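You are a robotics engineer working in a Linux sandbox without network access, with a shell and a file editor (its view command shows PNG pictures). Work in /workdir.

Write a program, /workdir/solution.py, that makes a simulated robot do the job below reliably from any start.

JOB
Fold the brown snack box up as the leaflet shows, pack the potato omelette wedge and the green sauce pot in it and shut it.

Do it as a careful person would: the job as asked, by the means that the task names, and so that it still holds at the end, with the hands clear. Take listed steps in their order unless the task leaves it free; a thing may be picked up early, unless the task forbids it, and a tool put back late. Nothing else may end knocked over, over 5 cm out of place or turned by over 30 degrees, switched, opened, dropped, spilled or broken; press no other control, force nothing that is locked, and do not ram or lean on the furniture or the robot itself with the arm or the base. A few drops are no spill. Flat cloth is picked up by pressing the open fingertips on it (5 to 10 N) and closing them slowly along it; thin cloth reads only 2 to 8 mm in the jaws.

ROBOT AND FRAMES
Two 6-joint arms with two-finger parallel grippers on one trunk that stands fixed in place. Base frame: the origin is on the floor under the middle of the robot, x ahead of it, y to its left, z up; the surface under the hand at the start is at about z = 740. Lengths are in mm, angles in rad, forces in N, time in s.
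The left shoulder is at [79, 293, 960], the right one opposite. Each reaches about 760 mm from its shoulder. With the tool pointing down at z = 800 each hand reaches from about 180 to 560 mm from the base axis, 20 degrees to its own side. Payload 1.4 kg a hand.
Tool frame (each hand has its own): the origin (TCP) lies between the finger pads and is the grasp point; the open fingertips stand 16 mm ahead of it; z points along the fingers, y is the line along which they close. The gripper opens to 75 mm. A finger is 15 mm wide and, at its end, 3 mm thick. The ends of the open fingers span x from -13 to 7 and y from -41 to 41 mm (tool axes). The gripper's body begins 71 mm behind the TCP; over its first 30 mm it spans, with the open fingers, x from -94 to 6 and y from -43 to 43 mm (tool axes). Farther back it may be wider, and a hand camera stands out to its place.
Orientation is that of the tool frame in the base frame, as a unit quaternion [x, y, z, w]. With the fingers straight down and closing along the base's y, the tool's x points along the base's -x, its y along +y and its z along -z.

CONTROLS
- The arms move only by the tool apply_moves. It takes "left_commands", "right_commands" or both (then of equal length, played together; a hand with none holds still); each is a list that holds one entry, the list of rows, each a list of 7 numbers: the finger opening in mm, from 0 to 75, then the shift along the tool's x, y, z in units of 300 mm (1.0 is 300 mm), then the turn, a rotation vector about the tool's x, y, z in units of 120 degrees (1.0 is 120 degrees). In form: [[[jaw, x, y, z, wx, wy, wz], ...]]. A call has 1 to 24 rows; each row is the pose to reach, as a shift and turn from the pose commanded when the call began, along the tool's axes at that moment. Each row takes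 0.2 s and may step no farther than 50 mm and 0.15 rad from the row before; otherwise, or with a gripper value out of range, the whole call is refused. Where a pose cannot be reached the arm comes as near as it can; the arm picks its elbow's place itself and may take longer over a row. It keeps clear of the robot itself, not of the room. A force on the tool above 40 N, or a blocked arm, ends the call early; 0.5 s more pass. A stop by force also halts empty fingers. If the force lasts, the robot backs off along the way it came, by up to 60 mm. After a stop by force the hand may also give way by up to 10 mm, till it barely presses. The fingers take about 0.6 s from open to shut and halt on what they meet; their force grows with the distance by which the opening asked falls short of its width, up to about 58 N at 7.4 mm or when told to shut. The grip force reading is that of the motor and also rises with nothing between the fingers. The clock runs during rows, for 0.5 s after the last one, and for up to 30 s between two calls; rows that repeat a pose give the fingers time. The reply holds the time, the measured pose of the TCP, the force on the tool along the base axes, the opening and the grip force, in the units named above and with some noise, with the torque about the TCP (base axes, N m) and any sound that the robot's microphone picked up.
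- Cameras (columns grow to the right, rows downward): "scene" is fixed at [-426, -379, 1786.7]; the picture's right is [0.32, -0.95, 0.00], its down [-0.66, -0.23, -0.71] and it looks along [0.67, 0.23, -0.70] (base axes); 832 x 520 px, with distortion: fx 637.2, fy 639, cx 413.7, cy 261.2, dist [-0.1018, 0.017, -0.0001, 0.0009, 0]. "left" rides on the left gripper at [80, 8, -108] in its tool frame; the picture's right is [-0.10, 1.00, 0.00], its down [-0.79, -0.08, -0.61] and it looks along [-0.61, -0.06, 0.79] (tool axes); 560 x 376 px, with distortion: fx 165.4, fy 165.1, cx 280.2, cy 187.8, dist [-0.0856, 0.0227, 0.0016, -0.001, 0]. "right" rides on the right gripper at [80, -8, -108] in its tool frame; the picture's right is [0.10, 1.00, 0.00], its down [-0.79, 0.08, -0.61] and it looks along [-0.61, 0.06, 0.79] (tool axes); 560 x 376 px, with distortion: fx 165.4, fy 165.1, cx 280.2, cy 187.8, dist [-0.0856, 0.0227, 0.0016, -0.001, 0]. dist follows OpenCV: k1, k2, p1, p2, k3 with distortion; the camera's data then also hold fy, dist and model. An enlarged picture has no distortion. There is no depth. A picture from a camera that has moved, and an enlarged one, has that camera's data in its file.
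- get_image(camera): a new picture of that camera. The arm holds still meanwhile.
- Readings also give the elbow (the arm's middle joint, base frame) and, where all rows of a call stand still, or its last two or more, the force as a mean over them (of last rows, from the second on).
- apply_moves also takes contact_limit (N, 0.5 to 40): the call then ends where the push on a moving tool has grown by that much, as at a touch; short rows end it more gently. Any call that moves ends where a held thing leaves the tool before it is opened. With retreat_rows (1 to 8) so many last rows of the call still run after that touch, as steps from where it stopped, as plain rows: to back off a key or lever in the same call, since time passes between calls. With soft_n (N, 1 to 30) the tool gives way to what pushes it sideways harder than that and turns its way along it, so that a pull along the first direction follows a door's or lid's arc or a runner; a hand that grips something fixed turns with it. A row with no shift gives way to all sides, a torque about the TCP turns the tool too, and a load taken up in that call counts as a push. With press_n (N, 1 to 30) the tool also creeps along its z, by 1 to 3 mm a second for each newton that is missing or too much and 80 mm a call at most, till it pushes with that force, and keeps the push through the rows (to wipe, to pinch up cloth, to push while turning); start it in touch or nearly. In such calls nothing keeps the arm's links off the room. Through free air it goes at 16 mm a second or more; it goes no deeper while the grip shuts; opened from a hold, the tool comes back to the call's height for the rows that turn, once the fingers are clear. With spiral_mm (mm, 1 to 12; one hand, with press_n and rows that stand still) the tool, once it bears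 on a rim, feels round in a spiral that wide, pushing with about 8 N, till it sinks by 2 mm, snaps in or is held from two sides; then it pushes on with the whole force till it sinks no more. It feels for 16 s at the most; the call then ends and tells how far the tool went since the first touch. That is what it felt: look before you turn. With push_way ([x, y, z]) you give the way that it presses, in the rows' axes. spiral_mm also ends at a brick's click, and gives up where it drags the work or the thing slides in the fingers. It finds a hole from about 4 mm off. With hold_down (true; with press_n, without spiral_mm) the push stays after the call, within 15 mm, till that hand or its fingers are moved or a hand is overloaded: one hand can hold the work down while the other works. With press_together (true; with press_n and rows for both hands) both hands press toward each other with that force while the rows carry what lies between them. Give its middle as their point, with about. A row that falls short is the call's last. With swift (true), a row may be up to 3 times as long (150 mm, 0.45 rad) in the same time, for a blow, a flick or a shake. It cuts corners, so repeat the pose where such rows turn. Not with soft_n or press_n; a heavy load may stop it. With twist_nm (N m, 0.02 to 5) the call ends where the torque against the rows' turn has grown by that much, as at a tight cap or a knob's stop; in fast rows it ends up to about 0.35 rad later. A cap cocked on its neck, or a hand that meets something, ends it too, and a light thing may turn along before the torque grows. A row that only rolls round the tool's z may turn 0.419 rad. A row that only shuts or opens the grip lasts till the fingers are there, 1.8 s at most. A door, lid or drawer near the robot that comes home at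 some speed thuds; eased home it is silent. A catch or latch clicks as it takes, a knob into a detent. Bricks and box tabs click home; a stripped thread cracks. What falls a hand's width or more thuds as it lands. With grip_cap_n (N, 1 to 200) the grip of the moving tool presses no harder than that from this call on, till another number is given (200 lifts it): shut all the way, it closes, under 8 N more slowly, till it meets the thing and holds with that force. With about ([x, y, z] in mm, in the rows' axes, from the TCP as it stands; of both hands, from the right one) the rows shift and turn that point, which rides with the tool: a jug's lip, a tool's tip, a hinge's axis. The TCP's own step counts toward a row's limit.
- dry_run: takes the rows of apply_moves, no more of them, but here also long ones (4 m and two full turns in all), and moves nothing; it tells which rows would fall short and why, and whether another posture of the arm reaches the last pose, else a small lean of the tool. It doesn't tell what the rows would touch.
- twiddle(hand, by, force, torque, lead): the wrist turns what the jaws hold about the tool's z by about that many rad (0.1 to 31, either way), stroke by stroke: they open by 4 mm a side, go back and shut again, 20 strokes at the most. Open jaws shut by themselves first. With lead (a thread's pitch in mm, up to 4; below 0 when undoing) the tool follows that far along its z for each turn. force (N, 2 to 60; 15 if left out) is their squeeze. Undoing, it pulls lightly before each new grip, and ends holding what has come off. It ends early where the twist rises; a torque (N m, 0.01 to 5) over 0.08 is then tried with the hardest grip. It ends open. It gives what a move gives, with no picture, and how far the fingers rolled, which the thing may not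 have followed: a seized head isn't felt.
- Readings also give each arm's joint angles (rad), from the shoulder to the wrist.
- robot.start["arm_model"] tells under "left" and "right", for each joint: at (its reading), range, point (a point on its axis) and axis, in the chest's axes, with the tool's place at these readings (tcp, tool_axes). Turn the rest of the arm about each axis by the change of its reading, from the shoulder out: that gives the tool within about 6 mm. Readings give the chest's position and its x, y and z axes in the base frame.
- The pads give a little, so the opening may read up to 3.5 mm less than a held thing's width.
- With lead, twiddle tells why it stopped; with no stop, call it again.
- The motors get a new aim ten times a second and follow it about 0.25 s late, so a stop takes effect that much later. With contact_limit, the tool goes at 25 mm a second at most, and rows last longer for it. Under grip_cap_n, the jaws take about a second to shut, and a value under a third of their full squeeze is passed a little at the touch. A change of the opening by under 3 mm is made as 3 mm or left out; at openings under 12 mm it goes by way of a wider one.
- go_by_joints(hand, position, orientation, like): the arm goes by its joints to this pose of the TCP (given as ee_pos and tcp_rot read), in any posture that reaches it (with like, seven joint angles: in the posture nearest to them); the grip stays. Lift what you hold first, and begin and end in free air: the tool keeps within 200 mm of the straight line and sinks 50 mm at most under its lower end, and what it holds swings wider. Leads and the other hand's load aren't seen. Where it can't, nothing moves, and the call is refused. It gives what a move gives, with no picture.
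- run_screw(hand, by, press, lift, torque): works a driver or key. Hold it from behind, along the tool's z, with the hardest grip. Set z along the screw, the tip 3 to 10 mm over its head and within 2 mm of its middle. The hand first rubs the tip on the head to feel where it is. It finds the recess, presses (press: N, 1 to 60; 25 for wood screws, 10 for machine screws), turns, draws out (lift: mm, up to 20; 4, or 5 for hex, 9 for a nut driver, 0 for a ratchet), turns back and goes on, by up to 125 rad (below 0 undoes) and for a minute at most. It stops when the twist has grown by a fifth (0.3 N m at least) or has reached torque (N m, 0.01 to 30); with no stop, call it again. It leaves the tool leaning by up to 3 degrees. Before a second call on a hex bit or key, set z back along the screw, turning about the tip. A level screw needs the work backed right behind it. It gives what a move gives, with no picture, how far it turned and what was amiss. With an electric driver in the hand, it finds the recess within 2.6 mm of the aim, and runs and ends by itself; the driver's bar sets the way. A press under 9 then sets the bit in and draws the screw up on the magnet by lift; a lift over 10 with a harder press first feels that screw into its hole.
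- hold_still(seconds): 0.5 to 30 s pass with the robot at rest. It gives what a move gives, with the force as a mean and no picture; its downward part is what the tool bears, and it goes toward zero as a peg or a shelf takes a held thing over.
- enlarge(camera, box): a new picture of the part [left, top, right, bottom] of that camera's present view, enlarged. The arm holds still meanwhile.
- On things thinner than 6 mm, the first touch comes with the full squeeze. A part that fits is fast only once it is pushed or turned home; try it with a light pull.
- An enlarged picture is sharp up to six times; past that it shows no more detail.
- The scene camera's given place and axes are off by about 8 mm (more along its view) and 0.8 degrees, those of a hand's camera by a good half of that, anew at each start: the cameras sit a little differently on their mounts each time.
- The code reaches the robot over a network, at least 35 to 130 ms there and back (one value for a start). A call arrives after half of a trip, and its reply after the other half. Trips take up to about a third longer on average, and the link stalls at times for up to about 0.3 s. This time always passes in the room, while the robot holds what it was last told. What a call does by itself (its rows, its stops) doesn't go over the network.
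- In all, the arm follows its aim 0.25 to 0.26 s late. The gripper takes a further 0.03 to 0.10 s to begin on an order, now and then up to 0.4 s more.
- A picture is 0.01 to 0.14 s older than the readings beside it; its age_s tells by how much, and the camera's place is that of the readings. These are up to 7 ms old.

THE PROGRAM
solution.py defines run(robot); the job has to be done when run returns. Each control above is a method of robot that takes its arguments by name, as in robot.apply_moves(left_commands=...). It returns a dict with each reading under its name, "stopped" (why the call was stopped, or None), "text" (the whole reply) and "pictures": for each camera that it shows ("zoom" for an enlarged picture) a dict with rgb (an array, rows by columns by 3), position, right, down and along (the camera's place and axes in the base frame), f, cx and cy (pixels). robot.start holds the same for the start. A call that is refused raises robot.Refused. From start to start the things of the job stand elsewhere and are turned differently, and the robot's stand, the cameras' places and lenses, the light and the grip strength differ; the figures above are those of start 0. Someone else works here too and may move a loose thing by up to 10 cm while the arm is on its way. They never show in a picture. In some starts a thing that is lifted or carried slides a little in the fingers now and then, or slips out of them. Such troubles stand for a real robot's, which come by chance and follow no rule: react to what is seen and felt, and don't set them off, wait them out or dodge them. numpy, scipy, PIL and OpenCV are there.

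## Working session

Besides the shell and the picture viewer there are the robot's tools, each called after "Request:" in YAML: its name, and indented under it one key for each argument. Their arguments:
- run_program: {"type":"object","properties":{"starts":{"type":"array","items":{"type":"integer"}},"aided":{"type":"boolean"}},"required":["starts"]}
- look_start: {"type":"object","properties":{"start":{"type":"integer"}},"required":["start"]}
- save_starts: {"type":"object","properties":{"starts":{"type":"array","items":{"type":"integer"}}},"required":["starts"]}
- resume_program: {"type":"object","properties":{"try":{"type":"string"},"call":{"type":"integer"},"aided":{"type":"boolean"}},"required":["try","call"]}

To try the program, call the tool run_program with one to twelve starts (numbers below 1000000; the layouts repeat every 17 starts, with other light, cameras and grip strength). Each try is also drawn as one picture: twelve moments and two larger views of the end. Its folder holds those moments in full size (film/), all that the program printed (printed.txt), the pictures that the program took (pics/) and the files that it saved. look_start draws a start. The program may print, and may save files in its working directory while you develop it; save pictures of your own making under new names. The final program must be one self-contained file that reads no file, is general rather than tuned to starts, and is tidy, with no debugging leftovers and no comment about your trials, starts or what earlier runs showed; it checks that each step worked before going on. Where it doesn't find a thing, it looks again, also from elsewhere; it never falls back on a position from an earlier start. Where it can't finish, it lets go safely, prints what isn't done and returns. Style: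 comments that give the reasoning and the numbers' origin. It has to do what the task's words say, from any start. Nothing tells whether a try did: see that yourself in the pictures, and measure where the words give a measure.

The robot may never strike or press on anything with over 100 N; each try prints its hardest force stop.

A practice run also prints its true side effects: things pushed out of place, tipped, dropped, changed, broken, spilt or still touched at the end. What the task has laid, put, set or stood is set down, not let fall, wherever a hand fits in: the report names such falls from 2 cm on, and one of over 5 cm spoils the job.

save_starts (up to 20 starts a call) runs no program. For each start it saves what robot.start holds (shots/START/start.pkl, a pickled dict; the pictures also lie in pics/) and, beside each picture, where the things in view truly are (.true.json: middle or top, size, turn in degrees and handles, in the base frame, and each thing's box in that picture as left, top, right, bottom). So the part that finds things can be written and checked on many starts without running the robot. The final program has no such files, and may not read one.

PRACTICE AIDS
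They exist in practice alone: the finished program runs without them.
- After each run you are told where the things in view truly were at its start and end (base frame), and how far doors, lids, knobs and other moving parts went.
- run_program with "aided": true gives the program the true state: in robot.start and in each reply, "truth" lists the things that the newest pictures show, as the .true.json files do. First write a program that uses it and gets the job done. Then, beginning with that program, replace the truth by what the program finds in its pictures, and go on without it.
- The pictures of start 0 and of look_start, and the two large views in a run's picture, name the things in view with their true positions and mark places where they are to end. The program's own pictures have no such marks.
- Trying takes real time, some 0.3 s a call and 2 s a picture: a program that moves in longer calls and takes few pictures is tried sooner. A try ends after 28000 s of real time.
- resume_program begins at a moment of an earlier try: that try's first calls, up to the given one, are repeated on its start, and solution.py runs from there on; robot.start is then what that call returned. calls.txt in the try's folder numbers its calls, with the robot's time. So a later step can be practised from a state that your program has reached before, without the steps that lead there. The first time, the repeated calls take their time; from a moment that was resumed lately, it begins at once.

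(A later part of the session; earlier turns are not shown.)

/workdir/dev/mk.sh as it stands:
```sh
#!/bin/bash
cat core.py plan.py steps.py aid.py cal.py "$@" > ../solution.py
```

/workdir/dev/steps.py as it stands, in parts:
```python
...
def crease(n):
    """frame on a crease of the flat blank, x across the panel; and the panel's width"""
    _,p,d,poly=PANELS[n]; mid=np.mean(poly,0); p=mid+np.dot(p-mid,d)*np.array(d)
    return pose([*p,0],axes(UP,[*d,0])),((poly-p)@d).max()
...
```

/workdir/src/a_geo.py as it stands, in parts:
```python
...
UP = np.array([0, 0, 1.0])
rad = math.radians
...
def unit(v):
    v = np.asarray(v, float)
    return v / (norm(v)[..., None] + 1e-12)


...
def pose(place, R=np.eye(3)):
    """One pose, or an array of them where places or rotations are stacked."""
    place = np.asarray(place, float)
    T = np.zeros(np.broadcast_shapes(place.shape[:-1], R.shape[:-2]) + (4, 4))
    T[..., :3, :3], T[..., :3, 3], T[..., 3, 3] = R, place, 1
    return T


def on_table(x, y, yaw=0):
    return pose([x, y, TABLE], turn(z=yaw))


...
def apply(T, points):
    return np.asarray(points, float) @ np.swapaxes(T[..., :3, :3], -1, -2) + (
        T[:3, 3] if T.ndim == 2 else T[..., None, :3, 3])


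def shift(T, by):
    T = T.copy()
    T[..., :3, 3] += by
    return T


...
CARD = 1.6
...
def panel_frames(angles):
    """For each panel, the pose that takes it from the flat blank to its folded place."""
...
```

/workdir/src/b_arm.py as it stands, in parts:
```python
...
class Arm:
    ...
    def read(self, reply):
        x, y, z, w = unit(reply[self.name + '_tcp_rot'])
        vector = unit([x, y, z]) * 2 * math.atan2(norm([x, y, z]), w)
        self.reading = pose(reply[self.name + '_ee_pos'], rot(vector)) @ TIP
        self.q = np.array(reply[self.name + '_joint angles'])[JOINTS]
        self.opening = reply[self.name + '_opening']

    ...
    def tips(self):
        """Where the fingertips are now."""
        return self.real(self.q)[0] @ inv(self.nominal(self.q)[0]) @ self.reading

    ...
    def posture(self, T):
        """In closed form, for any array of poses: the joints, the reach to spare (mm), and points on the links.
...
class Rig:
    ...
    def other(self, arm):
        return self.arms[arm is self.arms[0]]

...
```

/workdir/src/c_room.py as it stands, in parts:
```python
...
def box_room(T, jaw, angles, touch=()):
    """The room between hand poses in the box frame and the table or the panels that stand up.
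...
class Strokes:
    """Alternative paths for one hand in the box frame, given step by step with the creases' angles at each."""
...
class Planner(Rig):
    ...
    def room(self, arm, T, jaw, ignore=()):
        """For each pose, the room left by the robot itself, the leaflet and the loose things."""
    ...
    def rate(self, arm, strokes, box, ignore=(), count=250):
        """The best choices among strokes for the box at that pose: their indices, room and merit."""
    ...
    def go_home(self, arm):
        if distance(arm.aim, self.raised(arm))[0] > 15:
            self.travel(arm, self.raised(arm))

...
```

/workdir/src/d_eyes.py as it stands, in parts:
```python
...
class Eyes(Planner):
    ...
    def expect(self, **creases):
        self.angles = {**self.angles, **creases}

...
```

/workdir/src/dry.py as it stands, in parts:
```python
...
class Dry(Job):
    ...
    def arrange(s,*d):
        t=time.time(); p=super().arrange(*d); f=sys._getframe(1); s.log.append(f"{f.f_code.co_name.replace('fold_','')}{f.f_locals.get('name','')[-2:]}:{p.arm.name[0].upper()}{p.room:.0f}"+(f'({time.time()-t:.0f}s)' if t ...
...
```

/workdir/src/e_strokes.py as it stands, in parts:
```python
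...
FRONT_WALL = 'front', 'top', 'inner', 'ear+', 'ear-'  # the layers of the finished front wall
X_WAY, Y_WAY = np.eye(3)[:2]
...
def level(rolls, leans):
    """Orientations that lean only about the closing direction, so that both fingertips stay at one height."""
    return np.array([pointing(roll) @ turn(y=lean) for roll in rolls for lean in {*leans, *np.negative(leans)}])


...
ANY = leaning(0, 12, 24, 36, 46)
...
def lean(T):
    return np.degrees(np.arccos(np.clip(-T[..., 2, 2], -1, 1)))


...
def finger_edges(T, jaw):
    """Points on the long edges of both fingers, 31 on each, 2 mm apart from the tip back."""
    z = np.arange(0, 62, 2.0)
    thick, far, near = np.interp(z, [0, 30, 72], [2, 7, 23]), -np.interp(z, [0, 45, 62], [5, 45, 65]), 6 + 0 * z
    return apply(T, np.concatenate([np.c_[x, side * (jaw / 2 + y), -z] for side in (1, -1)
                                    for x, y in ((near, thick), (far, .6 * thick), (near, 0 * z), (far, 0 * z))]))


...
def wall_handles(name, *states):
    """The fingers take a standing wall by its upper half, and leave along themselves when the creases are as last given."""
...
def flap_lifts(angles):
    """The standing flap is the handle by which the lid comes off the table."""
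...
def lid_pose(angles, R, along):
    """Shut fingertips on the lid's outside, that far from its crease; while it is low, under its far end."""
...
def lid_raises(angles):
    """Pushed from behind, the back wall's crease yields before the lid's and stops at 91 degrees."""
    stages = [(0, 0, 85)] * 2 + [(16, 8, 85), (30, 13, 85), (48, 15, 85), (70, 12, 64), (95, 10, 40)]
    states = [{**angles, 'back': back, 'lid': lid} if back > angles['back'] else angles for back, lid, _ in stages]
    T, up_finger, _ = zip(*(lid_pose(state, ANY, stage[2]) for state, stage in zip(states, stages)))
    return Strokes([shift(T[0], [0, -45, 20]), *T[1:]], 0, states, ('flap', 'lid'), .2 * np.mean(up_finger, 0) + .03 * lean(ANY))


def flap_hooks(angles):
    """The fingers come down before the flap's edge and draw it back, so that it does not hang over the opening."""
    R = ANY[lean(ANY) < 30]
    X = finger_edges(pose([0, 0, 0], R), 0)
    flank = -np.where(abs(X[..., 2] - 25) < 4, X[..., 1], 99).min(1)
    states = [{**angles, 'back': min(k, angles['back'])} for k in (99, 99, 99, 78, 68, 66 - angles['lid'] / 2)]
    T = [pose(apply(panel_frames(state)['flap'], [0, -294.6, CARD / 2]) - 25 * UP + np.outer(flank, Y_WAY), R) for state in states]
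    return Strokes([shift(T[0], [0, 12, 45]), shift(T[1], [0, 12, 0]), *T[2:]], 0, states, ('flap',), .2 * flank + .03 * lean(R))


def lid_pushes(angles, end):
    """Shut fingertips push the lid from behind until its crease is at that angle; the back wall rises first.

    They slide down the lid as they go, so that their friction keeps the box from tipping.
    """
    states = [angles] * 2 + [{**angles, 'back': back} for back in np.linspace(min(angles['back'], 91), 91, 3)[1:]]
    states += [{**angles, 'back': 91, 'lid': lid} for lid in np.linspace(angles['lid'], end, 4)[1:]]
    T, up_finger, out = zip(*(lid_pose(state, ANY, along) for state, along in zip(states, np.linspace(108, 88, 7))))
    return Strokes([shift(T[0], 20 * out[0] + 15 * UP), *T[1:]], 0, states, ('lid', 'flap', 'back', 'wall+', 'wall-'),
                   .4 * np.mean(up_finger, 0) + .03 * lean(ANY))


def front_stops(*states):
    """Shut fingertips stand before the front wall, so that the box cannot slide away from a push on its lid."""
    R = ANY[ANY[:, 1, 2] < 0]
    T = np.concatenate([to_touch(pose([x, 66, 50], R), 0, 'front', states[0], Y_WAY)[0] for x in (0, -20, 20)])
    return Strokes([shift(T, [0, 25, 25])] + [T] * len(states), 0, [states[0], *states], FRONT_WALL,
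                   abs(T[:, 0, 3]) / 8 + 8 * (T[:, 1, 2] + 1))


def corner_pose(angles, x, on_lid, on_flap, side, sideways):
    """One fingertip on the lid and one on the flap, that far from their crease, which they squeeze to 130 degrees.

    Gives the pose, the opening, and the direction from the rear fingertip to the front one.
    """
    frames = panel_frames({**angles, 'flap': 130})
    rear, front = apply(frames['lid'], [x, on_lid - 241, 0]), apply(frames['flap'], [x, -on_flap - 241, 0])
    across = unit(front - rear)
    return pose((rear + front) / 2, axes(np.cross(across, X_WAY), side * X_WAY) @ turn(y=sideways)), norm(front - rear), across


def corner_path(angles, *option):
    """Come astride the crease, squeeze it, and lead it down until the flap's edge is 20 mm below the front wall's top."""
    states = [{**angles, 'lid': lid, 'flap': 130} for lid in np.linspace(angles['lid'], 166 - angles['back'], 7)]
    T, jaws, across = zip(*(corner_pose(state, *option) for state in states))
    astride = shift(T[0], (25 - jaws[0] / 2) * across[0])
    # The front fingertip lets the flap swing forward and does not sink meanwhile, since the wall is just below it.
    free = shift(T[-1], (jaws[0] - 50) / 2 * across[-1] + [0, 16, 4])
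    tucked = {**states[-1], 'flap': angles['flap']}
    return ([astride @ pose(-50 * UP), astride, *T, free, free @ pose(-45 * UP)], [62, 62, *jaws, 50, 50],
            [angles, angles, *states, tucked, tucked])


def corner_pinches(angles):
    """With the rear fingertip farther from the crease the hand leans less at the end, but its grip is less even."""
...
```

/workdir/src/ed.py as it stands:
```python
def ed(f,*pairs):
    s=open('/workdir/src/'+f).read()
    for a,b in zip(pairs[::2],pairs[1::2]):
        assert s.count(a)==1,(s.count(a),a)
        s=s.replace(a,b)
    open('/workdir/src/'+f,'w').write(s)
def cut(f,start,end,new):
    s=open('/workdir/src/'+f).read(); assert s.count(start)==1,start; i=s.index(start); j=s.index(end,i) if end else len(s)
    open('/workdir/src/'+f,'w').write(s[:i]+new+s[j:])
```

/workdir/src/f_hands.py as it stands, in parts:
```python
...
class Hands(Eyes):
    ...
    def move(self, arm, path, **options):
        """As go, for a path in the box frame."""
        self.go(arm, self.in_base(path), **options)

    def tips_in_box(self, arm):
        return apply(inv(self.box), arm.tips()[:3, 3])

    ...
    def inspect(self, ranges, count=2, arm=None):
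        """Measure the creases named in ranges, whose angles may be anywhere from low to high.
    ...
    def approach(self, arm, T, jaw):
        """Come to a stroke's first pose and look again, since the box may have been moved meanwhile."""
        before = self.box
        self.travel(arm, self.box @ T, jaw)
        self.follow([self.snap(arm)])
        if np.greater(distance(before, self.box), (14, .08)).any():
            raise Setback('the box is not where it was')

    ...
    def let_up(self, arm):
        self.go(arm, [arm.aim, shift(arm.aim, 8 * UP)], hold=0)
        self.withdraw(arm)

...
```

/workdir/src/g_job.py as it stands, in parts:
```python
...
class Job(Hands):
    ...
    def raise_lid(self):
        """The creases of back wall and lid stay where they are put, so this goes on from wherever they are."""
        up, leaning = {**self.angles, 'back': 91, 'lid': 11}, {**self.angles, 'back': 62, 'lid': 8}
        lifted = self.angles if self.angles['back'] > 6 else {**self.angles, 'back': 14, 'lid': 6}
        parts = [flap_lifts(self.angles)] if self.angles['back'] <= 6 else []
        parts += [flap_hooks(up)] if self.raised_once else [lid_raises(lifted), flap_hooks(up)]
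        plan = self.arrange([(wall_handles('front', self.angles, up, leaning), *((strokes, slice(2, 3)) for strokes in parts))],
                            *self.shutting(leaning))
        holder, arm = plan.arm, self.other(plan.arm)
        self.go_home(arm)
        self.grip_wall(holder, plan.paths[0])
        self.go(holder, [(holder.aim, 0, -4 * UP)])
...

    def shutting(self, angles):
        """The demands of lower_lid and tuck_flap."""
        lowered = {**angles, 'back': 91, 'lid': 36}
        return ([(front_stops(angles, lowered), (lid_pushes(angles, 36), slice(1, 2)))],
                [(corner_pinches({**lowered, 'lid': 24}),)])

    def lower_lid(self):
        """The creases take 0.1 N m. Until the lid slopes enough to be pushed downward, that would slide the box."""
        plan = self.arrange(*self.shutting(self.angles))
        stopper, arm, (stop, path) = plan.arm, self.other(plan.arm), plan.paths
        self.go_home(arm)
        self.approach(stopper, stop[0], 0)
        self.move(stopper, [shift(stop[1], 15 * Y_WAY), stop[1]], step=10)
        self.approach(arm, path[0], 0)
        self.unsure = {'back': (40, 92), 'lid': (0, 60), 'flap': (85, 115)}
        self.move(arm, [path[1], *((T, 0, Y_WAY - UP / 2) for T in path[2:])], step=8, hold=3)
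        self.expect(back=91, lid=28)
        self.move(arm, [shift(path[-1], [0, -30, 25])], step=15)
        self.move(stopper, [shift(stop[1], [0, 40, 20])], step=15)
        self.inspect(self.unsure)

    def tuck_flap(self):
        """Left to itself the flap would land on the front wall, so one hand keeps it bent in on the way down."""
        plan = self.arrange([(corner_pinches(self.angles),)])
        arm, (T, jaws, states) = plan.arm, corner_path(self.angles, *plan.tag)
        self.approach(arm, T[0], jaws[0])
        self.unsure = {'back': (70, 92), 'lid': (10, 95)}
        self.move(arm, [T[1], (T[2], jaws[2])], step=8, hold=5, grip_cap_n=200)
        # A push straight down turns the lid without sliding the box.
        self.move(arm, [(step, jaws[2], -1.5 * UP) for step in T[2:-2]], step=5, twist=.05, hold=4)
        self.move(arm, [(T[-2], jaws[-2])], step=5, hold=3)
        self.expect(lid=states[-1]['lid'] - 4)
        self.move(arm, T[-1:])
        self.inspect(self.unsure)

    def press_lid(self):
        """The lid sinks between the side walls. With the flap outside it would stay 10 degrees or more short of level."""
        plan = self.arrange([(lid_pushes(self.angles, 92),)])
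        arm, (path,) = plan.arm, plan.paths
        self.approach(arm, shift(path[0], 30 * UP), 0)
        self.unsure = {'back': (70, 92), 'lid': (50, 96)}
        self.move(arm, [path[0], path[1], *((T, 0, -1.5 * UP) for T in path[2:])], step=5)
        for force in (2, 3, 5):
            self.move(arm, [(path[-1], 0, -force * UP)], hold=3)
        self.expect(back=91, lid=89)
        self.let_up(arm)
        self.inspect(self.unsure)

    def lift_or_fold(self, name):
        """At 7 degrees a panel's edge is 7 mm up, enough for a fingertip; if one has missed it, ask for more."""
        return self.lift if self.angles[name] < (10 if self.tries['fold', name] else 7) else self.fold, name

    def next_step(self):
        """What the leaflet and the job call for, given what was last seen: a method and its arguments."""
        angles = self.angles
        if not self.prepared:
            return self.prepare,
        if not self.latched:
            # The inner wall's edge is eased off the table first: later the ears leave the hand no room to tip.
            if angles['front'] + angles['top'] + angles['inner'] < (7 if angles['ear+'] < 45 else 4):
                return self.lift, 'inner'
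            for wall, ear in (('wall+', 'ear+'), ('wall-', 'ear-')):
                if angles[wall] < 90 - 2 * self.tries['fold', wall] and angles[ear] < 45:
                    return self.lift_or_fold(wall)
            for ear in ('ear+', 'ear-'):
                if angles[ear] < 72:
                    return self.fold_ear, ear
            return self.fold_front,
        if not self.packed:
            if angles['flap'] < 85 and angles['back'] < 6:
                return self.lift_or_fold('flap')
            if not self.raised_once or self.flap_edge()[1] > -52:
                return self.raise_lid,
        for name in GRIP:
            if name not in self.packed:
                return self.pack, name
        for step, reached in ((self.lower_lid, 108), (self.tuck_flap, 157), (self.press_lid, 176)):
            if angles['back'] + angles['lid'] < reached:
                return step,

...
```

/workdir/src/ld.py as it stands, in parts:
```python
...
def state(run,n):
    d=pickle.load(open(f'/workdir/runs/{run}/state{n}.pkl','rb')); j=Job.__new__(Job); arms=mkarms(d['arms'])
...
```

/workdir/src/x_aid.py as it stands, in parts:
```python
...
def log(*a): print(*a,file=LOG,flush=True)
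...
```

```bash
cd /workdir/src; cat dry.py x_aid.py ed.py mk.sh ld.py; grep -i -h 'heard' ../runs/05[45]*/calls.txt | cut -c1-200 | tail
```

```text
# offline: the whole job on a kinematic stand-in, with every step assumed to work
import sys,time,pickle,traceback
for f in ('a_geo','b_arm','c_room','d_eyes','e_strokes','f_hands','g_job'): exec(compile(open(f+'.py').read(),f+'.py','exec'))
from scipy.spatial.transform import Rotation
np.set_printoptions(precision=1,suppress=True,linewidth=200)
LAY=pickle.load(open('lay40.pkl','rb')); VERB=int(__import__('os').environ.get('V',0))
class Fake:
    def __init__(s,k):
        s.start=pickle.load(open(f'../shots/{k}/start.pkl','rb')); s.o=dict(s.start,text=''); s.a={h:Arm(h,s.start) for h in HANDS}; s.n=0; s.t=0; s.pics=0
    def apply_moves(s,**kw):
        s.n+=1; s.o=dict(s.o,stopped=None,text='heard click click'); s.t+=.6+.2*len(kw.get('left_commands',kw.get('right_commands'))[0])
        for h in HANDS:
            if h+'_commands' in kw:
                r=kw[h+'_commands'][0][-1]; a=s.g.arms[h=='right']; T=a.nominal(a.q_aim)[0]@inv(TIP)
                s.o[h+'_ee_pos']=T[:3,3].tolist(); s.o[h+'_tcp_rot']=Rotation.from_matrix(T[:3,:3]).as_quat().tolist()
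                if 'grip_cap_n' in kw: s.w={8:52,4:41 if 'take_up' in [f.name for f in traceback.extract_stack()] else 6,25:6,15:2}.get(kw['grip_cap_n'],0),h
                s.o[h+'_opening']=max(r[0],s.w[0] if s.w[1]==h else 0); s.o[h+'_joint angles']=np.insert(a.q_aim,2,0).tolist()
        return s.o
    w=0,''
    class Refused(Exception): pass
    def go_by_joints(s,**k): return s.o
    def hold_still(s,seconds): s.t+=seconds; return s.o
class Stuck(Exception): pass
class Dry(Job):
    def snap(s,arm): s.robot.pics+=1; return arm.view.moved(arm.aim)
    def follow(s,*a): pass
    def measure(s,views,ranges):
        K=sum(s.telling(v,list(ranges)) for v in views)+np.eye(len(ranges))/64
        if VERB or np.diag(np.linalg.inv(K)).max()>9: print('  view',list(ranges),len(views),np.sqrt(np.diag(np.linalg.inv(K))).round(2).tolist())
    def prepare(s):
        for arm in sorted(s.arms,key=lambda arm:-arm.side*arm.aim[1,3]): s.travel(arm,s.raised(arm,arm.q[0]),75); s.go_home(arm)
        s.__dict__.update(pickle.loads(pickle.dumps(LAY[s.k]))); s.log=[]; s.prepared=True
        for a in s.arms: a.view=View(s.robot.start['pictures'][a.name],Arm(a.name,s.robot.start),a); a.view.arm=a
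    def recover(s):
        if not s.log[-1].startswith('rake'): raise Stuck('setback')
        s.set_back=False
    def rake(s,name): s.log.append('rake'+name[0]); super().rake(name)
    def find_thing(s,name,v,mid,*a): s.things[name]=shift(s.things[name],2*(mid-s.things[name][:3,3])*(sys._getframe(1).f_code.co_name=='rake'))
    def tow(s,*a): super().tow(*a); s.log.append('t')
    def drag(s,goal): super().drag(goal); s.log.append('D'+str(flat(s.box).round().astype(int).tolist()).replace(' ',''))
    def park(s,name,b): super().park(name,b); s.log.append(f'P{name[0]}'+str(flat(s.things[name])[:2].round().astype(int).tolist()).replace(' ',''))
    def arrange(s,*d):
        t=time.time(); p=super().arrange(*d); f=sys._getframe(1); s.log.append(f"{f.f_code.co_name.replace('fold_','')}{f.f_locals.get('name','')[-2:]}:{p.arm.name[0].upper()}{p.room:.0f}"+(f'({time.time()-t:.0f}s)' if time.time()-t>6 else '')); return p
    def take_up(s,arm,name,grip,h): s.log.append(f'{name}:{arm.name[0].upper()}{lean(grip):.0f}'); super().take_up(arm,name,grip,h)
def agreement(v,e,grid): return np.where(grid[...,0]*(1 if abs(G.edge[0][1])>.3 else 0)+grid[...,1]>(940 if abs(G.edge[0][1])>.3 else 330),1,-1).astype('f4')
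if __name__=='__main__':
  for k in sys.argv[1:]:
    t=time.time(); r=Fake(int(k)); G=r.g=Dry(r); G.k=int(k)
    try: G.work(); end=G.not_done() or 'OK'
    except Stuck as e: end='STUCK '+str(e)
    except Exception: traceback.print_exc(); end='ERR'
    print(k,end,flat(LAY[G.k]['box']).round(),'calls',r.n,'pics',r.pics,'sim',round(r.t),'cpu',round(time.time()-t),'\n   ',*G.log,flush=True)

# ---- dev hook
import pickle,sys,time,traceback,base64,os
np.set_printoptions(precision=1,suppress=True,linewidth=200)
SHORT={'right ear':'ear-','left ear':'ear+','right side wall':'wall-','left side wall':'wall+','front wall':'front','wall top':'top','inner wall':'inner','back wall':'back','lid':'lid','lid flap':'flap'}
LOG=open('log.txt','w'); REC=[]; CFG=globals().get('CFG',{})
def log(*a): print(*a,file=LOG,flush=True)
def fa(A): return ' '.join(f'{n}={A[n]:.0f}' for n in CREASES if n in A and abs(A[n])>.6)
class Spy:
    def __init__(s,r): s.r=r; s.start=r.start; s.Refused=r.Refused; s.n=0; s.T={}; s.A={}; s.t=0; s.see(r.start)
    def see(s,o):
        s.t=o.get('time',s.t); T={t['name'].replace('brown snack box ','').replace('brown snack ',''):t for t in o.get('truth',[])}; s.T.update(T)
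        s.A.update({SHORT[n]:t['now'] for n,t in T.items() if n in SHORT and 'now' in t}); s.last=o
    def __getattr__(s,k):
        def f(**kw):
            s.n+=1; o=getattr(s.r,k)(**kw); s.see(o); h=[l for l in o['text'].split('\n') if 'heard' in l]
            if o.get('stopped') or h: log('   !',s.n,o.get('stopped'),*h)
            if 'out of reach' in o['text']: log('   !',s.n,*[l for l in o['text'].split('\n') if 'out of reach' in l])
            return o
        return f
    told={}
    def news(s):
        d={n:a for n,a in s.A.items() if abs(a-s.told.get(n,0))>.9}; s.told={**s.told,**d}; return ' '.join(f'{n}={a:.0f}' for n,a in d.items())
    def tbox(s):
        b=s.T.get('box'); return f"[{b['centre'][0]:.0f} {b['centre'][1]:.0f} {(b['yaw']+360)%360-180:.0f} t{b.get('tilt',0):.0f}]" if b else ''
def pack_view(v):
    d=dict(v.__dict__); d['arm']=v.arm.name; d.pop('colours'); return d
def pack_arm(a): return dict(a.__dict__,view=None)
_Job=Job
class Job(_Job):
    def snap(s,arm):
        v=super().snap(arm); v.png=cv2.imencode('.png',s.robot.last['pictures'][arm.name]['rgb'])[1]; v.n=s.robot.n; return v
    def go_together(s,paths,**k):
        super().go_together(paths,**k); f=sys._getframe(1)
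        while f.f_code.co_name in('go','move'): f=f.f_back
        if f.f_code.co_name!='travel' and s.box is not None:
            for a in paths: log(f'    {s.robot.n} {f.f_code.co_name}',a.name[0],s.tips_in_box(a).round(),'err',((a.tips()-a.aim)[:3,3]@s.box[:3,:3]).round(),f'jaw {a.opening:.0f} |',s.robot.news(),s.robot.tbox())
    ranges=None
    def measure(s,views,ranges):
        s.ranges=ranges; s.before=s.state(),s.spread.copy(); super().measure(views,ranges); s.ranges=None
    def follow(s,views,*a):
        x,P=s.before if s.ranges is not None else(s.state(),s.spread.copy()); r=super().follow(views,*a); A=s.robot.A
        REC.append(dict(n=s.robot.n,step=s.title,ranges=s.ranges,args=a,x=x,P=P,views=[pack_view(v) for v in views],A=dict(A),T=pickle.loads(pickle.dumps(s.robot.T)),after=s.state(),card=[a.card for a in s.arms],things=dict(s.things),r=r))
        bad={n:f'{s.angles[n]:.0f}/{A[n]:.0f}' for n in A if abs(s.angles[n]-A[n])>4}
        log(f'  {s.robot.n} see',list(s.ranges or[]),len(views),'%d/%d'%tuple(r),flat(s.box),s.robot.tbox(),bad or'',''if A else fa(s.angles))
        if CFG.get('angles'): s.angles={**s.angles,**A}
        return r
    def find_thing(s,name,views,*a):
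        r=super().find_thing(name,views,*a); t=[t for n,t in s.robot.T.items() if name in n.split()]
        REC.append(dict(n=s.robot.n,thing=name,args=a,x=s.state(),views=[pack_view(v) for v in views] if len(views)<3 else[],T=t,card=[a.card for a in s.arms],r=r))
        log(f'  {s.robot.n} {name} {r:.2f}',flat(s.things[name]) if name in s.things else None,*[(np.round(q['centre']),round(q['yaw'])) for q in t]); return r
    title='prepare'
    def next_step(s):
        r=super().next_step(); s.title=r and ' '.join([r[0].__name__,*r[1:]]); log(f'== {s.robot.n} t{s.robot.t:.0f}',s.title,'|',fa(s.angles),'| true',fa(s.robot.A)); s.steps.append(s.title)
        d={k:v for k,v in s.__dict__.items() if k not in('robot','overview','arms')}; d['arms']=[pack_arm(a) for a in s.arms]; d['overview']=[pack_view(v) for v in s.overview]
        pickle.dump(d,open(f'state{s.robot.n}.pkl','wb'))
        if s.title and s.title.startswith(CFG.get('stop','#')): return None
        return r
    def arrange(s,*d):
        t=time.process_time(); p=super().arrange(*d); log(f'  plan {p.arm.name} room {p.room:.0f} cpu {time.process_time()-t:.0f}',*[f'z{P[1,:3,2]}x{P[1,:3,0]}' for P in p.paths]); return p
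    def recover(s): log('  RECOVER'); s.steps.append('!'); super().recover()
def unpack_view(d,arms):
    v=View.__new__(View); v.__dict__.update(d); v.arm=arms[d['arm']=='right']; v.colours=colours_of(cv2.imdecode(d['png'],1)); return v
def run(robot):
    r=Spy(robot)
    if 'state' in CFG:
        if not isinstance(CFG['state'],str): CFG['state']=min(['/workdir/runs/%s/state%d.pkl'%x for x in CFG['state']],key=lambda p:sum(norm(a['q']-np.array(robot.start[a['name']+'_joint angles'])[JOINTS]) for a in pickle.load(open(p,'rb'))['arms']))
        d=pickle.load(open(CFG['state'],'rb')); job=Job.__new__(Job); arms=[Arm.__new__(Arm) for _ in HANDS]
        for a,x in zip(arms,d['arms']): a.__dict__.update(x)
        job.__dict__.update({**dict(prepared=True,set_back=False,unsure={},tries=collections.Counter()),**d},robot=r,arms=arms,overview=[unpack_view(v,arms) for v in d['overview']]); [setattr(v.arm,'view',v) for v in job.overview]; r.n=int(CFG['state'].split('state')[-1][:-4]); r.A=dict(job.angles) if r.T else{}
    else: job=Job(r)
    job.steps=[]
    try: finish(job)
    except Exception: log(traceback.format_exc()); print(traceback.format_exc()[-500:])
    finally:
        pickle.dump(([pack_arm(a) for a in job.arms],REC),open('rec.pkl','wb'))
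        print(f't{r.t:.0f} n{r.n}',','.join(str(t).replace('fold_ear','').replace('fold','F').replace('lift','L').replace(' ','') for t in job.steps))
def ed(f,*pairs):
    s=open('/workdir/src/'+f).read()
    for a,b in zip(pairs[::2],pairs[1::2]):
        assert s.count(a)==1,(s.count(a),a)
        s=s.replace(a,b)
    open('/workdir/src/'+f,'w').write(s)
def cut(f,start,end,new):
    s=open('/workdir/src/'+f).read(); assert s.count(start)==1,start; i=s.index(start); j=s.index(end,i) if end else len(s)
    open('/workdir/src/'+f,'w').write(s[:i]+new+s[j:])
#!/bin/bash
# ./mk.sh            -> final program;  ./mk.sh "{'angles':1}" [extra.py] -> with dev hook
cd /workdir/src; cat a_geo.py b_arm.py c_room.py d_eyes.py e_strokes.py f_hands.py g_job.py > ../solution.py
if [ -n "$1" ]; then echo "CFG=$1" >> ../solution.py; cat x_aid.py $2 >> ../solution.py; fi
python -c "compile(open('../solution.py').read(),'s','exec')"
# offline access to a run's states and records
import sys,pickle,time,glob
for f in ('a_geo','b_arm','c_room','d_eyes','e_strokes','f_hands','g_job'): exec(compile(open(f'/workdir/src/{f}.py').read(),f+'.py','exec'))
np.set_printoptions(precision=1,suppress=True,linewidth=200)
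def mkarms(ds):
    arms=[Arm.__new__(Arm) for _ in HANDS]
    for a,x in zip(arms,ds): a.__dict__.update(x)
    return arms
def unpack_view(d,arms):
    v=View.__new__(View); v.__dict__.update(d); v.arm=arms[d['arm']=='right']; v.rgb=cv2.imdecode(d['png'],1); v.colours=colours_of(v.rgb); return v
def state(run,n):
    d=pickle.load(open(f'/workdir/runs/{run}/state{n}.pkl','rb')); j=Job.__new__(Job); arms=mkarms(d['arms'])
    j.__dict__.update(d,arms=arms,overview=[unpack_view(v,arms) for v in d['overview']]); [setattr(v.arm,'view',v) for v in j.overview]; return j
def records(run): return pickle.load(open(f'/workdir/runs/{run}/rec.pkl','rb'))
def replay(armd,r):
    j=Job.__new__(Job); j.arms=mkarms(armd); j.things=dict(r.get('things',{})); j.set_state(r['x'].copy())
    if 'P' in r: j.spread=r['P'].copy()
    for a,c in zip(j.arms,r['card']): a.card=c
    return j,[unpack_view(v,j.arms) for v in r['views']]
def draw(j,v,angles=None,scale=2):
    im=cv2.resize(np.clip(v.rgb*1.0,0,255).astype('u1')[...,::-1],None,fx=scale,fy=scale,interpolation=cv2.INTER_CUBIC); A=angles or j.angles
    P=apply(inv(v.camera())@j.box,folded(panel_frames(A),EDGE_PANEL,np.c_[EDGES[:,2:4],np.full(len(EDGES),.8)]))
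    for p in v.pixels(P[P[:,2]>15]): cv2.circle(im,tuple(np.rint((p+.5)*scale).astype(int).tolist()),1,(255,0,0),-1)
    for p in silhouette(v,j.box,A)[2]: cv2.circle(im,tuple(np.rint((p+.5)*scale).astype(int).tolist()),1,(0,0,255),-1)
    return im
```

```bash
cd /workdir/src
python - <<'E'
from ed import *
cut('e_strokes.py','def lid_pushes(angles, end):','def front_stops(','''def lid_presses(angles):
    """Shut fingertips press the lid down, 90 from its crease, until it is 2 degrees past level."""
    states = [angles] + [{**angles, 'lid': lid} for lid in np.linspace(angles['lid'], 182 - angles['back'], 4)]
    T, up_finger, _ = zip(*(lid_pose(state, ANY, 90) for state in states))
    return Strokes([shift(T[0], 45 * UP), *T[1:]], 0, states, ('lid', 'flap', 'back', 'wall+', 'wall-'),
                   .4 * np.mean(up_finger, 0) + .1 * lean(ANY))


''')
cut('e_strokes.py','def corner_pose(','    rear, front = apply','''def corner_pose(angles, x, on_lid, on_flap, side, sideways):
    """One fingertip on the lid and one on the flap, that far from their crease.

    Gives the pose, the opening, and the direction from the rear fingertip to the front one.
    """
    frames = panel_frames(angles)
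''')
ed('e_strokes.py','''def corner_path(angles, *option):
    """Come astride the crease, squeeze it, and lead it down until the flap's edge is 20 mm below the front wall's top."""
''','''def corner_leads(angles):
    """Fingers astride the flap's crease lead it forward until the back wall stands and the lid slopes by 33 degrees."""
    states = [{**angles, 'back': min(total - angles['lid'], 91), 'lid': max(total - 91, angles['lid']), 'flap': 120}
              for total in np.linspace(angles['back'] + angles['lid'], 124, 6)]
    options = [(x, *spots, side, sideways) for x in (0, -20, 20) for spots in ((26, 30), (23, 32))
               for side in (1, -1) for sideways in (0, 15, -15, 30, -30)]
    T = np.array([[corner_pose(state, *option)[0] for option in options] for state in states])
    return Strokes([T[0] @ pose(-55 * UP), *T, T[-1] @ pose(-55 * UP)], 29, [angles, *states, states[-1]], ('lid', 'flap'),
                   [abs(x) / 8 + (26 - on_lid) + abs(sideways) / 10 for x, on_lid, _, _, sideways in options])


def corner_path(angles, *option):
    """Squeeze the flap's crease to 130 degrees and lead it down until its edge is 20 mm below the front wall's top."""
''')
cut('g_job.py','    def shutting(self, angles):','    def tuck_flap(','''    def shutting(self, angles):
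        """The demands of lower_lid and tuck_flap."""
        lowered = {**angles, 'back': 91, 'lid': 33}
        return ([(front_stops(angles, lowered), (corner_leads(angles), slice(1, 2)))],
                [(corner_pinches({**lowered, 'lid': 28}),)])

    def lower_lid(self):
        """The creases take 0.1 N m. Until the lid slopes enough to be pushed downward, that would slide the box."""
        plan = self.arrange(*self.shutting(self.angles))
        stopper, arm, (stop, path) = plan.arm, self.other(plan.arm), plan.paths
        self.go_home(arm)
        self.approach(stopper, stop[0], 0)
        self.move(stopper, [shift(stop[1], 15 * Y_WAY), stop[1]], step=10)
        self.approach(arm, path[0], 29)
        self.unsure = {'back': (40, 92), 'lid': (0, 60), 'flap': (85, 115)}
        # Bearing toward the back wall's foot turns no crease and keeps the box from tipping forward.
        way = [(T, 29, 2.5 * unit([0, -62, 0] - T[:3, 3] * [0, 1, 1]) + .7 * Y_WAY) for T in path[1:-1]]
        self.move(arm, [path[1], way[0]], step=8, hold=2)
        self.move(arm, way, step=8, twist=.05, hold=3)
        self.expect(back=91, lid=30)
        self.move(arm, path[-2:], step=15)
        self.move(stopper, [shift(stop[1], [0, 40, 20])], step=15)
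        self.inspect(self.unsure)

''')
cut('g_job.py','    def press_lid(self):','    def lift_or_fold(','''    def press_lid(self):
        """The lid sinks between the side walls. With the flap outside it would stay 10 degrees or more short of level."""
        plan = self.arrange([(lid_presses(self.angles),)])
        arm, (path,) = plan.arm, plan.paths
        self.approach(arm, path[0], 0)
        self.unsure = {'back': (70, 94), 'lid': (50, 96)}
        self.move(arm, [shift(path[1], 10 * UP)], hold=0)
        self.move(arm, [path[1], *((T, 0, -1.5 * UP) for T in path[2:])], step=5, hold=3)
        # The flap only just fits, so the fingertips draw the lid along until the back wall is square; that takes 1.7 N.
        way = 62 * rad(90 - self.angles['back']) * (abs(90 - self.angles['back']) > 1.5)
        T = shift(path[-1], (self.tips_in_box(arm) - path[-1, :3, 3]) * [1, 1, 0] + way * Y_WAY)
        for force in (3, 5, 6):
            if self.tips_in_box(arm)[2] > T[2, 3] + 1.5 or way and force < 6:
                self.move(arm, [(T, 0, 1.7 * np.sign(way) * Y_WAY - force * UP)], hold=3)
        self.expect(back=91, lid=89)
        arm.aim = arm.tips()
        self.let_up(arm)
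        self.inspect(self.unsure)

''')
ed('g_job.py','''        for step, reached in ((self.lower_lid, 108), (self.tuck_flap, 157), (self.press_lid, 176)):
''','''        level = 178.5 - min(self.tries['press_lid',], 4)
        for step, reached in ((self.lower_lid, 108), (self.tuck_flap, 157), (self.press_lid, level)):
''')
E
export OMP_NUM_THREADS=1; (python dry.py 0 2 & python dry.py 9 15; wait) 2>&1 | cut -c1-420
cat > /tmp/r.py <<'E'
exec(open('/workdir/src/ld.py').read())
import os
n=[int(l.split()[1]) for l in open('/workdir/runs/049_start32/log.txt') if l.startswith('==') and 'raise_lid' in l][0]
j=state('049_start32',n); j.box=on_table(435,-97,-43)
up, leaning_ = {**j.angles, 'back': 91, 'lid': 11}, {**j.angles, 'back': 62, 'lid': 8}
lifted={**j.angles, 'back': 14, 'lid': 6}
W=wall_handles('front', j.angles, up, leaning_)
print(len(W.T),W.room.round(0))
for nm,S in (('lift',flap_lifts(j.angles)),('raise',lid_raises(lifted)),('hook',flap_hooks(up))):
    p=j.plan(j.arms[0],j.box,W,(S,slice(2,3)),ignore=j.things); print(nm,p.room,len(S.T),S.room.max(),j.rate(j.arms[1],S,j.box,j.things)[1].max(),j.rate(j.arms[0],W,j.box,j.things)[1].max(),p.paths[0][2][:3].round(1).tolist())
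E
python /tmp/r.py
```

```text
raise_lid: there is no room for the hands
9 STUCK setback [ 355. -132.  -10.] calls 165 pics 43 sim 491 cpu 23 
    lifter:R13 liftl+:R15 foldl+:R14 liftl-:R8 t D[394,-63,-32] foldl-:L16 earr+:L17 earr-:L17 pot:L0 Pp[508,220] t D[319,-63,-32] front:L8 t D[394,-63,-20] liftap:R15 foldap:R19 t D[394,87,16]
pack wedge: the wedge had to be drawn nearer first
0 OK [400. -16. -41.] calls 264 pics 77 sim 770 cpu 35 
    pot:L15 Pp[580,232] lifter:L8 liftl+:R15 foldl+:R18 t D[394,-63,-20] liftl-:R15 t D[394,-63,-32] foldl-:L16 earr+:L17 earr-:L17 t D[319,-63,-32] front:L8 t D[394,-63,-20] liftap:R15 foldap:R20 t D[444,-183,-44] raise_lid:L-4(8s) pot:L36 rakew wedge:L44 t D[394,-63,-20] lower_lid:L31 tuck_flap:L48 press_lid:R24
15 OK [386. -56. -26.] calls 240 pics 70 sim 713 cpu 30 
    lifter:L13 liftl+:R15 foldl+:R16 liftl-:R15 t D[394,-63,-32] foldl-:L16 earr+:L17 earr-:L17 t D[319,-63,-32] front:L4 t D[394,-63,-20] liftap:R15 foldap:R19 t D[444,-183,-44] raise_lid:L-4(9s) pot:R36 wedge:L44 t D[394,-63,-20] lower_lid:L31 tuck_flap:L48 press_lid:R24
2 OK [ 467. -155.    8.] calls 307 pics 86 sim 907 cpu 44 
    pot:L0 Pp[448,244] D[444,-153,4] lifter:R12 D[444,-123,-8] liftl+:R12 wedge:L28 Pw[580,232] D[469,-63,-32] foldl+:R21 t D[469,-122,-44] liftl-:R8 t D[494,-93,-44] foldl-:L14 t D[443,-63,-8] earr+:L17 t D[494,-63,-8] earr-:L17 t D[444,-212,-8] front:L13(7s) liftap:R15 t D[444,-93,-8] foldap:R20 t D[444,-213,4] raise_lid:L-4(10s) pot:R50 wedge:L44 lower_lid:L14 tuck_flap:R31 press_lid:R24
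69 [ 1. -4.  4. -3. -0. -4. -0. 12. -5. -1. -3. 15. -0. 12. -3. -1. -0. -5. -0. 12. -1. -0.  6. -0. 12. -1. -0.  1. -0. 12. -1. -0.  7. -0. 12. -1. -0.  6. -0. 12. -1. -6. -0.  1. -0. 12. -1. -0.  6.
 -0. 12. -3. -1. -0. -5. -0. 12. -5. -1. -3. 15. -0.  1. -4.  4. -4. -0. -4. -0.]
lift -0.3495568028031535 10 49.28653828366741 41.969776149115674 -0.13277699701890278 [[-0.8, 0.0, 0.5, -50.0], [0.0, 1.0, -0.0, 59.5], [-0.5, 0.0, -0.8, 37.0]]
raise -0.3495568028031535 389 37.35837224533257 17.151595150434275 -0.13277699701890278 [[-0.8, 0.0, 0.5, -50.0], [0.0, 1.0, -0.0, 59.5], [-0.5, 0.0, -0.8, 37.0]]
hook -3.3743401371891584 298 46.08781465241914 37.23238340605852 -0.13277699701890278 [[-0.7, 0.0, 0.7, -50.0], [0.0, 1.0, -0.0, 59.5], [-0.7, 0.0, -0.7, 37.0]]
```

```bash
cd /workdir/src; cat >> /tmp/r.py <<'E'
states=[j.angles]*2+[j.angles,up,leaning_]+[leaning_]*2
for T in W.T:
    if abs(T[2,0,3]) in(50,10) and T[2,0,0]<0: print(T[2,0,3],'z',T[2,:3,2],'box',[int(box_room(T[k],32,states[k],FRONT_WALL)) for k in range(7)],'reach',int(j.arms[0].posture(j.box@T)[1].min()),'room',int(j.room(j.arms[0],j.box@T,32,j.things).min()))
print(j.angles)
E
python /tmp/r.py | tail -n +6
```

```text
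-50.0 z [ 0.  0. -1.] box [37, 23, 22, 11, 22, 22, 34] reach -30 room 111
-50.0 z [-0.5  0.  -0.8] box [39, 17, -4, -4, -4, 2, 21] reach -176 room 52
-50.0 z [ 0.3 -0.  -0.9] box [36, 21, 12, -1, 12, 12, 20] reach 56 room 143
-50.0 z [ 0.7 -0.  -0.7] box [34, 15, -2, -2, -2, -3, 9] reach 168 room 98
-50.0 z [-0.3  0.  -0.9] box [39, 24, 20, 14, 20, 31, 47] reach -123 room 90
-50.0 z [ 0.5 -0.  -0.8] box [35, 19, 5, 0, 5, 4, 12] reach 115 room 113
-10.0 z [ 0.  0. -1.] box [69, 60, 36, 11, 36, 58, 67] reach -69 room 109
-10.0 z [ 0.3 -0.  -0.9] box [68, 59, 50, -1, 50, 49, 49] reach 18 room 157
-10.0 z [ 0.7 -0.  -0.7] box [63, 44, 24, 0, 24, 24, 24] reach 129 room 127
-10.0 z [-0.3  0.  -0.9] box [59, 32, 6, 6, 6, 26, 46] reach -162 room 61
-10.0 z [ 0.5 -0.  -0.8] box [67, 52, 37, 0, 37, 37, 37] reach 77 room 142
10.0 z [ 0.  0. -1.] box [66, 47, 26, 11, 26, 45, 62] reach -88 room 102
10.0 z [ 0.3 -0.  -0.9] box [70, 60, 49, -1, 49, 66, 68] reach 0 room 140
10.0 z [-0.7  0.  -0.7] box [24, -1, -5, -5, -5, -3, 6] reach -278 room 11
10.0 z [ 0.7 -0.  -0.7] box [63, 48, 31, 0, 31, 38, 38] reach 110 room 142
10.0 z [-0.3  0.  -0.9] box [53, 28, 0, 0, 0, 20, 38] reach -182 room 48
10.0 z [ 0.5 -0.  -0.8] box [72, 60, 41, 0, 41, 54, 54] reach 57 room 149
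50.0 z [ 0.  0. -1.] box [37, 18, 1, 1, 1, 16, 33] reach -127 room 69
50.0 z [-0.5  0.  -0.8] box [30, 5, -3, -3, -3, 0, 12] reach -275 room 20
50.0 z [ 0.3 -0.  -0.9] box [39, 23, 12, 4, 12, 29, 46] reach -39 room 106
50.0 z [-0.7  0.  -0.7] box [25, 0, -3, -3, -3, -3, 9] reach -318 room 8
50.0 z [ 0.7 -0.  -0.7] box [39, 16, 0, 0, 0, 23, 48] reach 70 room 116
50.0 z [-0.3  0.  -0.9] box [35, 11, -4, -4, -4, 2, 20] reach -222 room 28
50.0 z [ 0.5 -0.  -0.8] box [40, 24, 15, 0, 15, 37, 55] reach 19 room 115
{'wall+': np.float64(90.99106453078811), 'wall-': np.float64(90.43508623511829), 'ear+': np.float64(90.00503509550488), 'ear-': np.float64(90.44914321068175), 'front': np.float64(93.21885538441833), 'top': np.float64(87.86786774306393), 'inner': np.float64(91.89092345459217), 'back': np.float64(-0.1833787283215128), 'lid': np.float64(0.07463260028604721), 'flap': np.float64(99.86043905417783)}
```

```bash
cd /workdir/src; python - <<'E'
from ed import *
cut('e_strokes.py','def flap_hooks(angles):','def lid_presses(','''def flap_hooks(angles):
    """The fingers come down before the flap's edge and draw it back, so that it does not hang over the opening."""
    R = np.tile(ANY[lean(ANY) < 30], (3, 1, 1))
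    X, x = finger_edges(pose([0, 0, 0], R), 0), np.repeat([0, 35, -35], len(R) // 3)
    flank = -np.where(abs(X[..., 2] - 25) < 4, X[..., 1], 99).min(1)
    states = [{**angles, 'back': min(k, angles['back'])} for k in (99, 99, 99, 78, 68, 66 - angles['lid'] / 2)]
    T = [pose(apply(panel_frames(state)['flap'], [0, -294.6, CARD / 2]) + np.c_[x, flank, 0 * x - 25], R) for state in states]
    return Strokes([shift(T[0], [0, 12, 45]), shift(T[1], [0, 12, 0]), *T[2:]], 0, states, ('flap',),
                   .2 * flank + .03 * lean(R) + abs(x) / 20)


''')
ed('g_job.py',"""        up, leaning = {**self.angles, 'back': 91, 'lid': 11}, {**self.angles, 'back': 62, 'lid': 8}
""","""        up, leaning = {**self.angles, 'back': 91, 'lid': 6}, {**self.angles, 'back': 62, 'lid': 8}
""")
E
export OMP_NUM_THREADS=1; (python dry.py 0 2 3 & python dry.py 9 15 12; wait) 2>&1 | cut -c1-420 | sed 's/.*foldap/ foldap/'
```

```text
9 OK [ 355. -132.  -10.] calls 249 pics 71 sim 741 cpu 29 
 foldap:R19 t D[444,-93,-32] raise_lid:L-4(9s) pot:L15 wedge:R44 lower_lid:L15 tuck_flap:L31 press_lid:R22
pack wedge: the wedge had to be drawn nearer first
0 OK [400. -16. -41.] calls 256 pics 75 sim 754 cpu 31 
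 foldap:R20 t D[444,-93,-32] raise_lid:L-4(9s) pot:L28 rakew wedge:L44 lower_lid:L15 tuck_flap:L31 press_lid:R22
15 OK [386. -56. -26.] calls 234 pics 68 sim 706 cpu 24 
 foldap:R19 t D[444,-93,-32] raise_lid:L-4(7s) pot:R36 wedge:L44 lower_lid:L15 tuck_flap:L31 press_lid:R22
2 OK [ 467. -155.    8.] calls 306 pics 86 sim 900 cpu 37 
 foldap:R20 t D[444,-213,4] raise_lid:L6(10s) pot:R50 wedge:L44 lower_lid:L14 tuck_flap:R31 press_lid:R24
12 OK [ 258. -148.  -79.] calls 255 pics 73 sim 738 cpu 28 
 foldap:R20 t D[369,-153,-32] raise_lid:L1(8s) pot:L28 wedge:L44 lower_lid:L30 tuck_flap:L24 press_lid:R24
3 OK [342. -60. -61.] calls 271 pics 76 sim 810 cpu 29 
 foldap:R20 t D[444,-93,-32] raise_lid:L-4(8s) pot:L15 wedge:L44 lower_lid:L15 tuck_flap:L31 press_lid:R22
```

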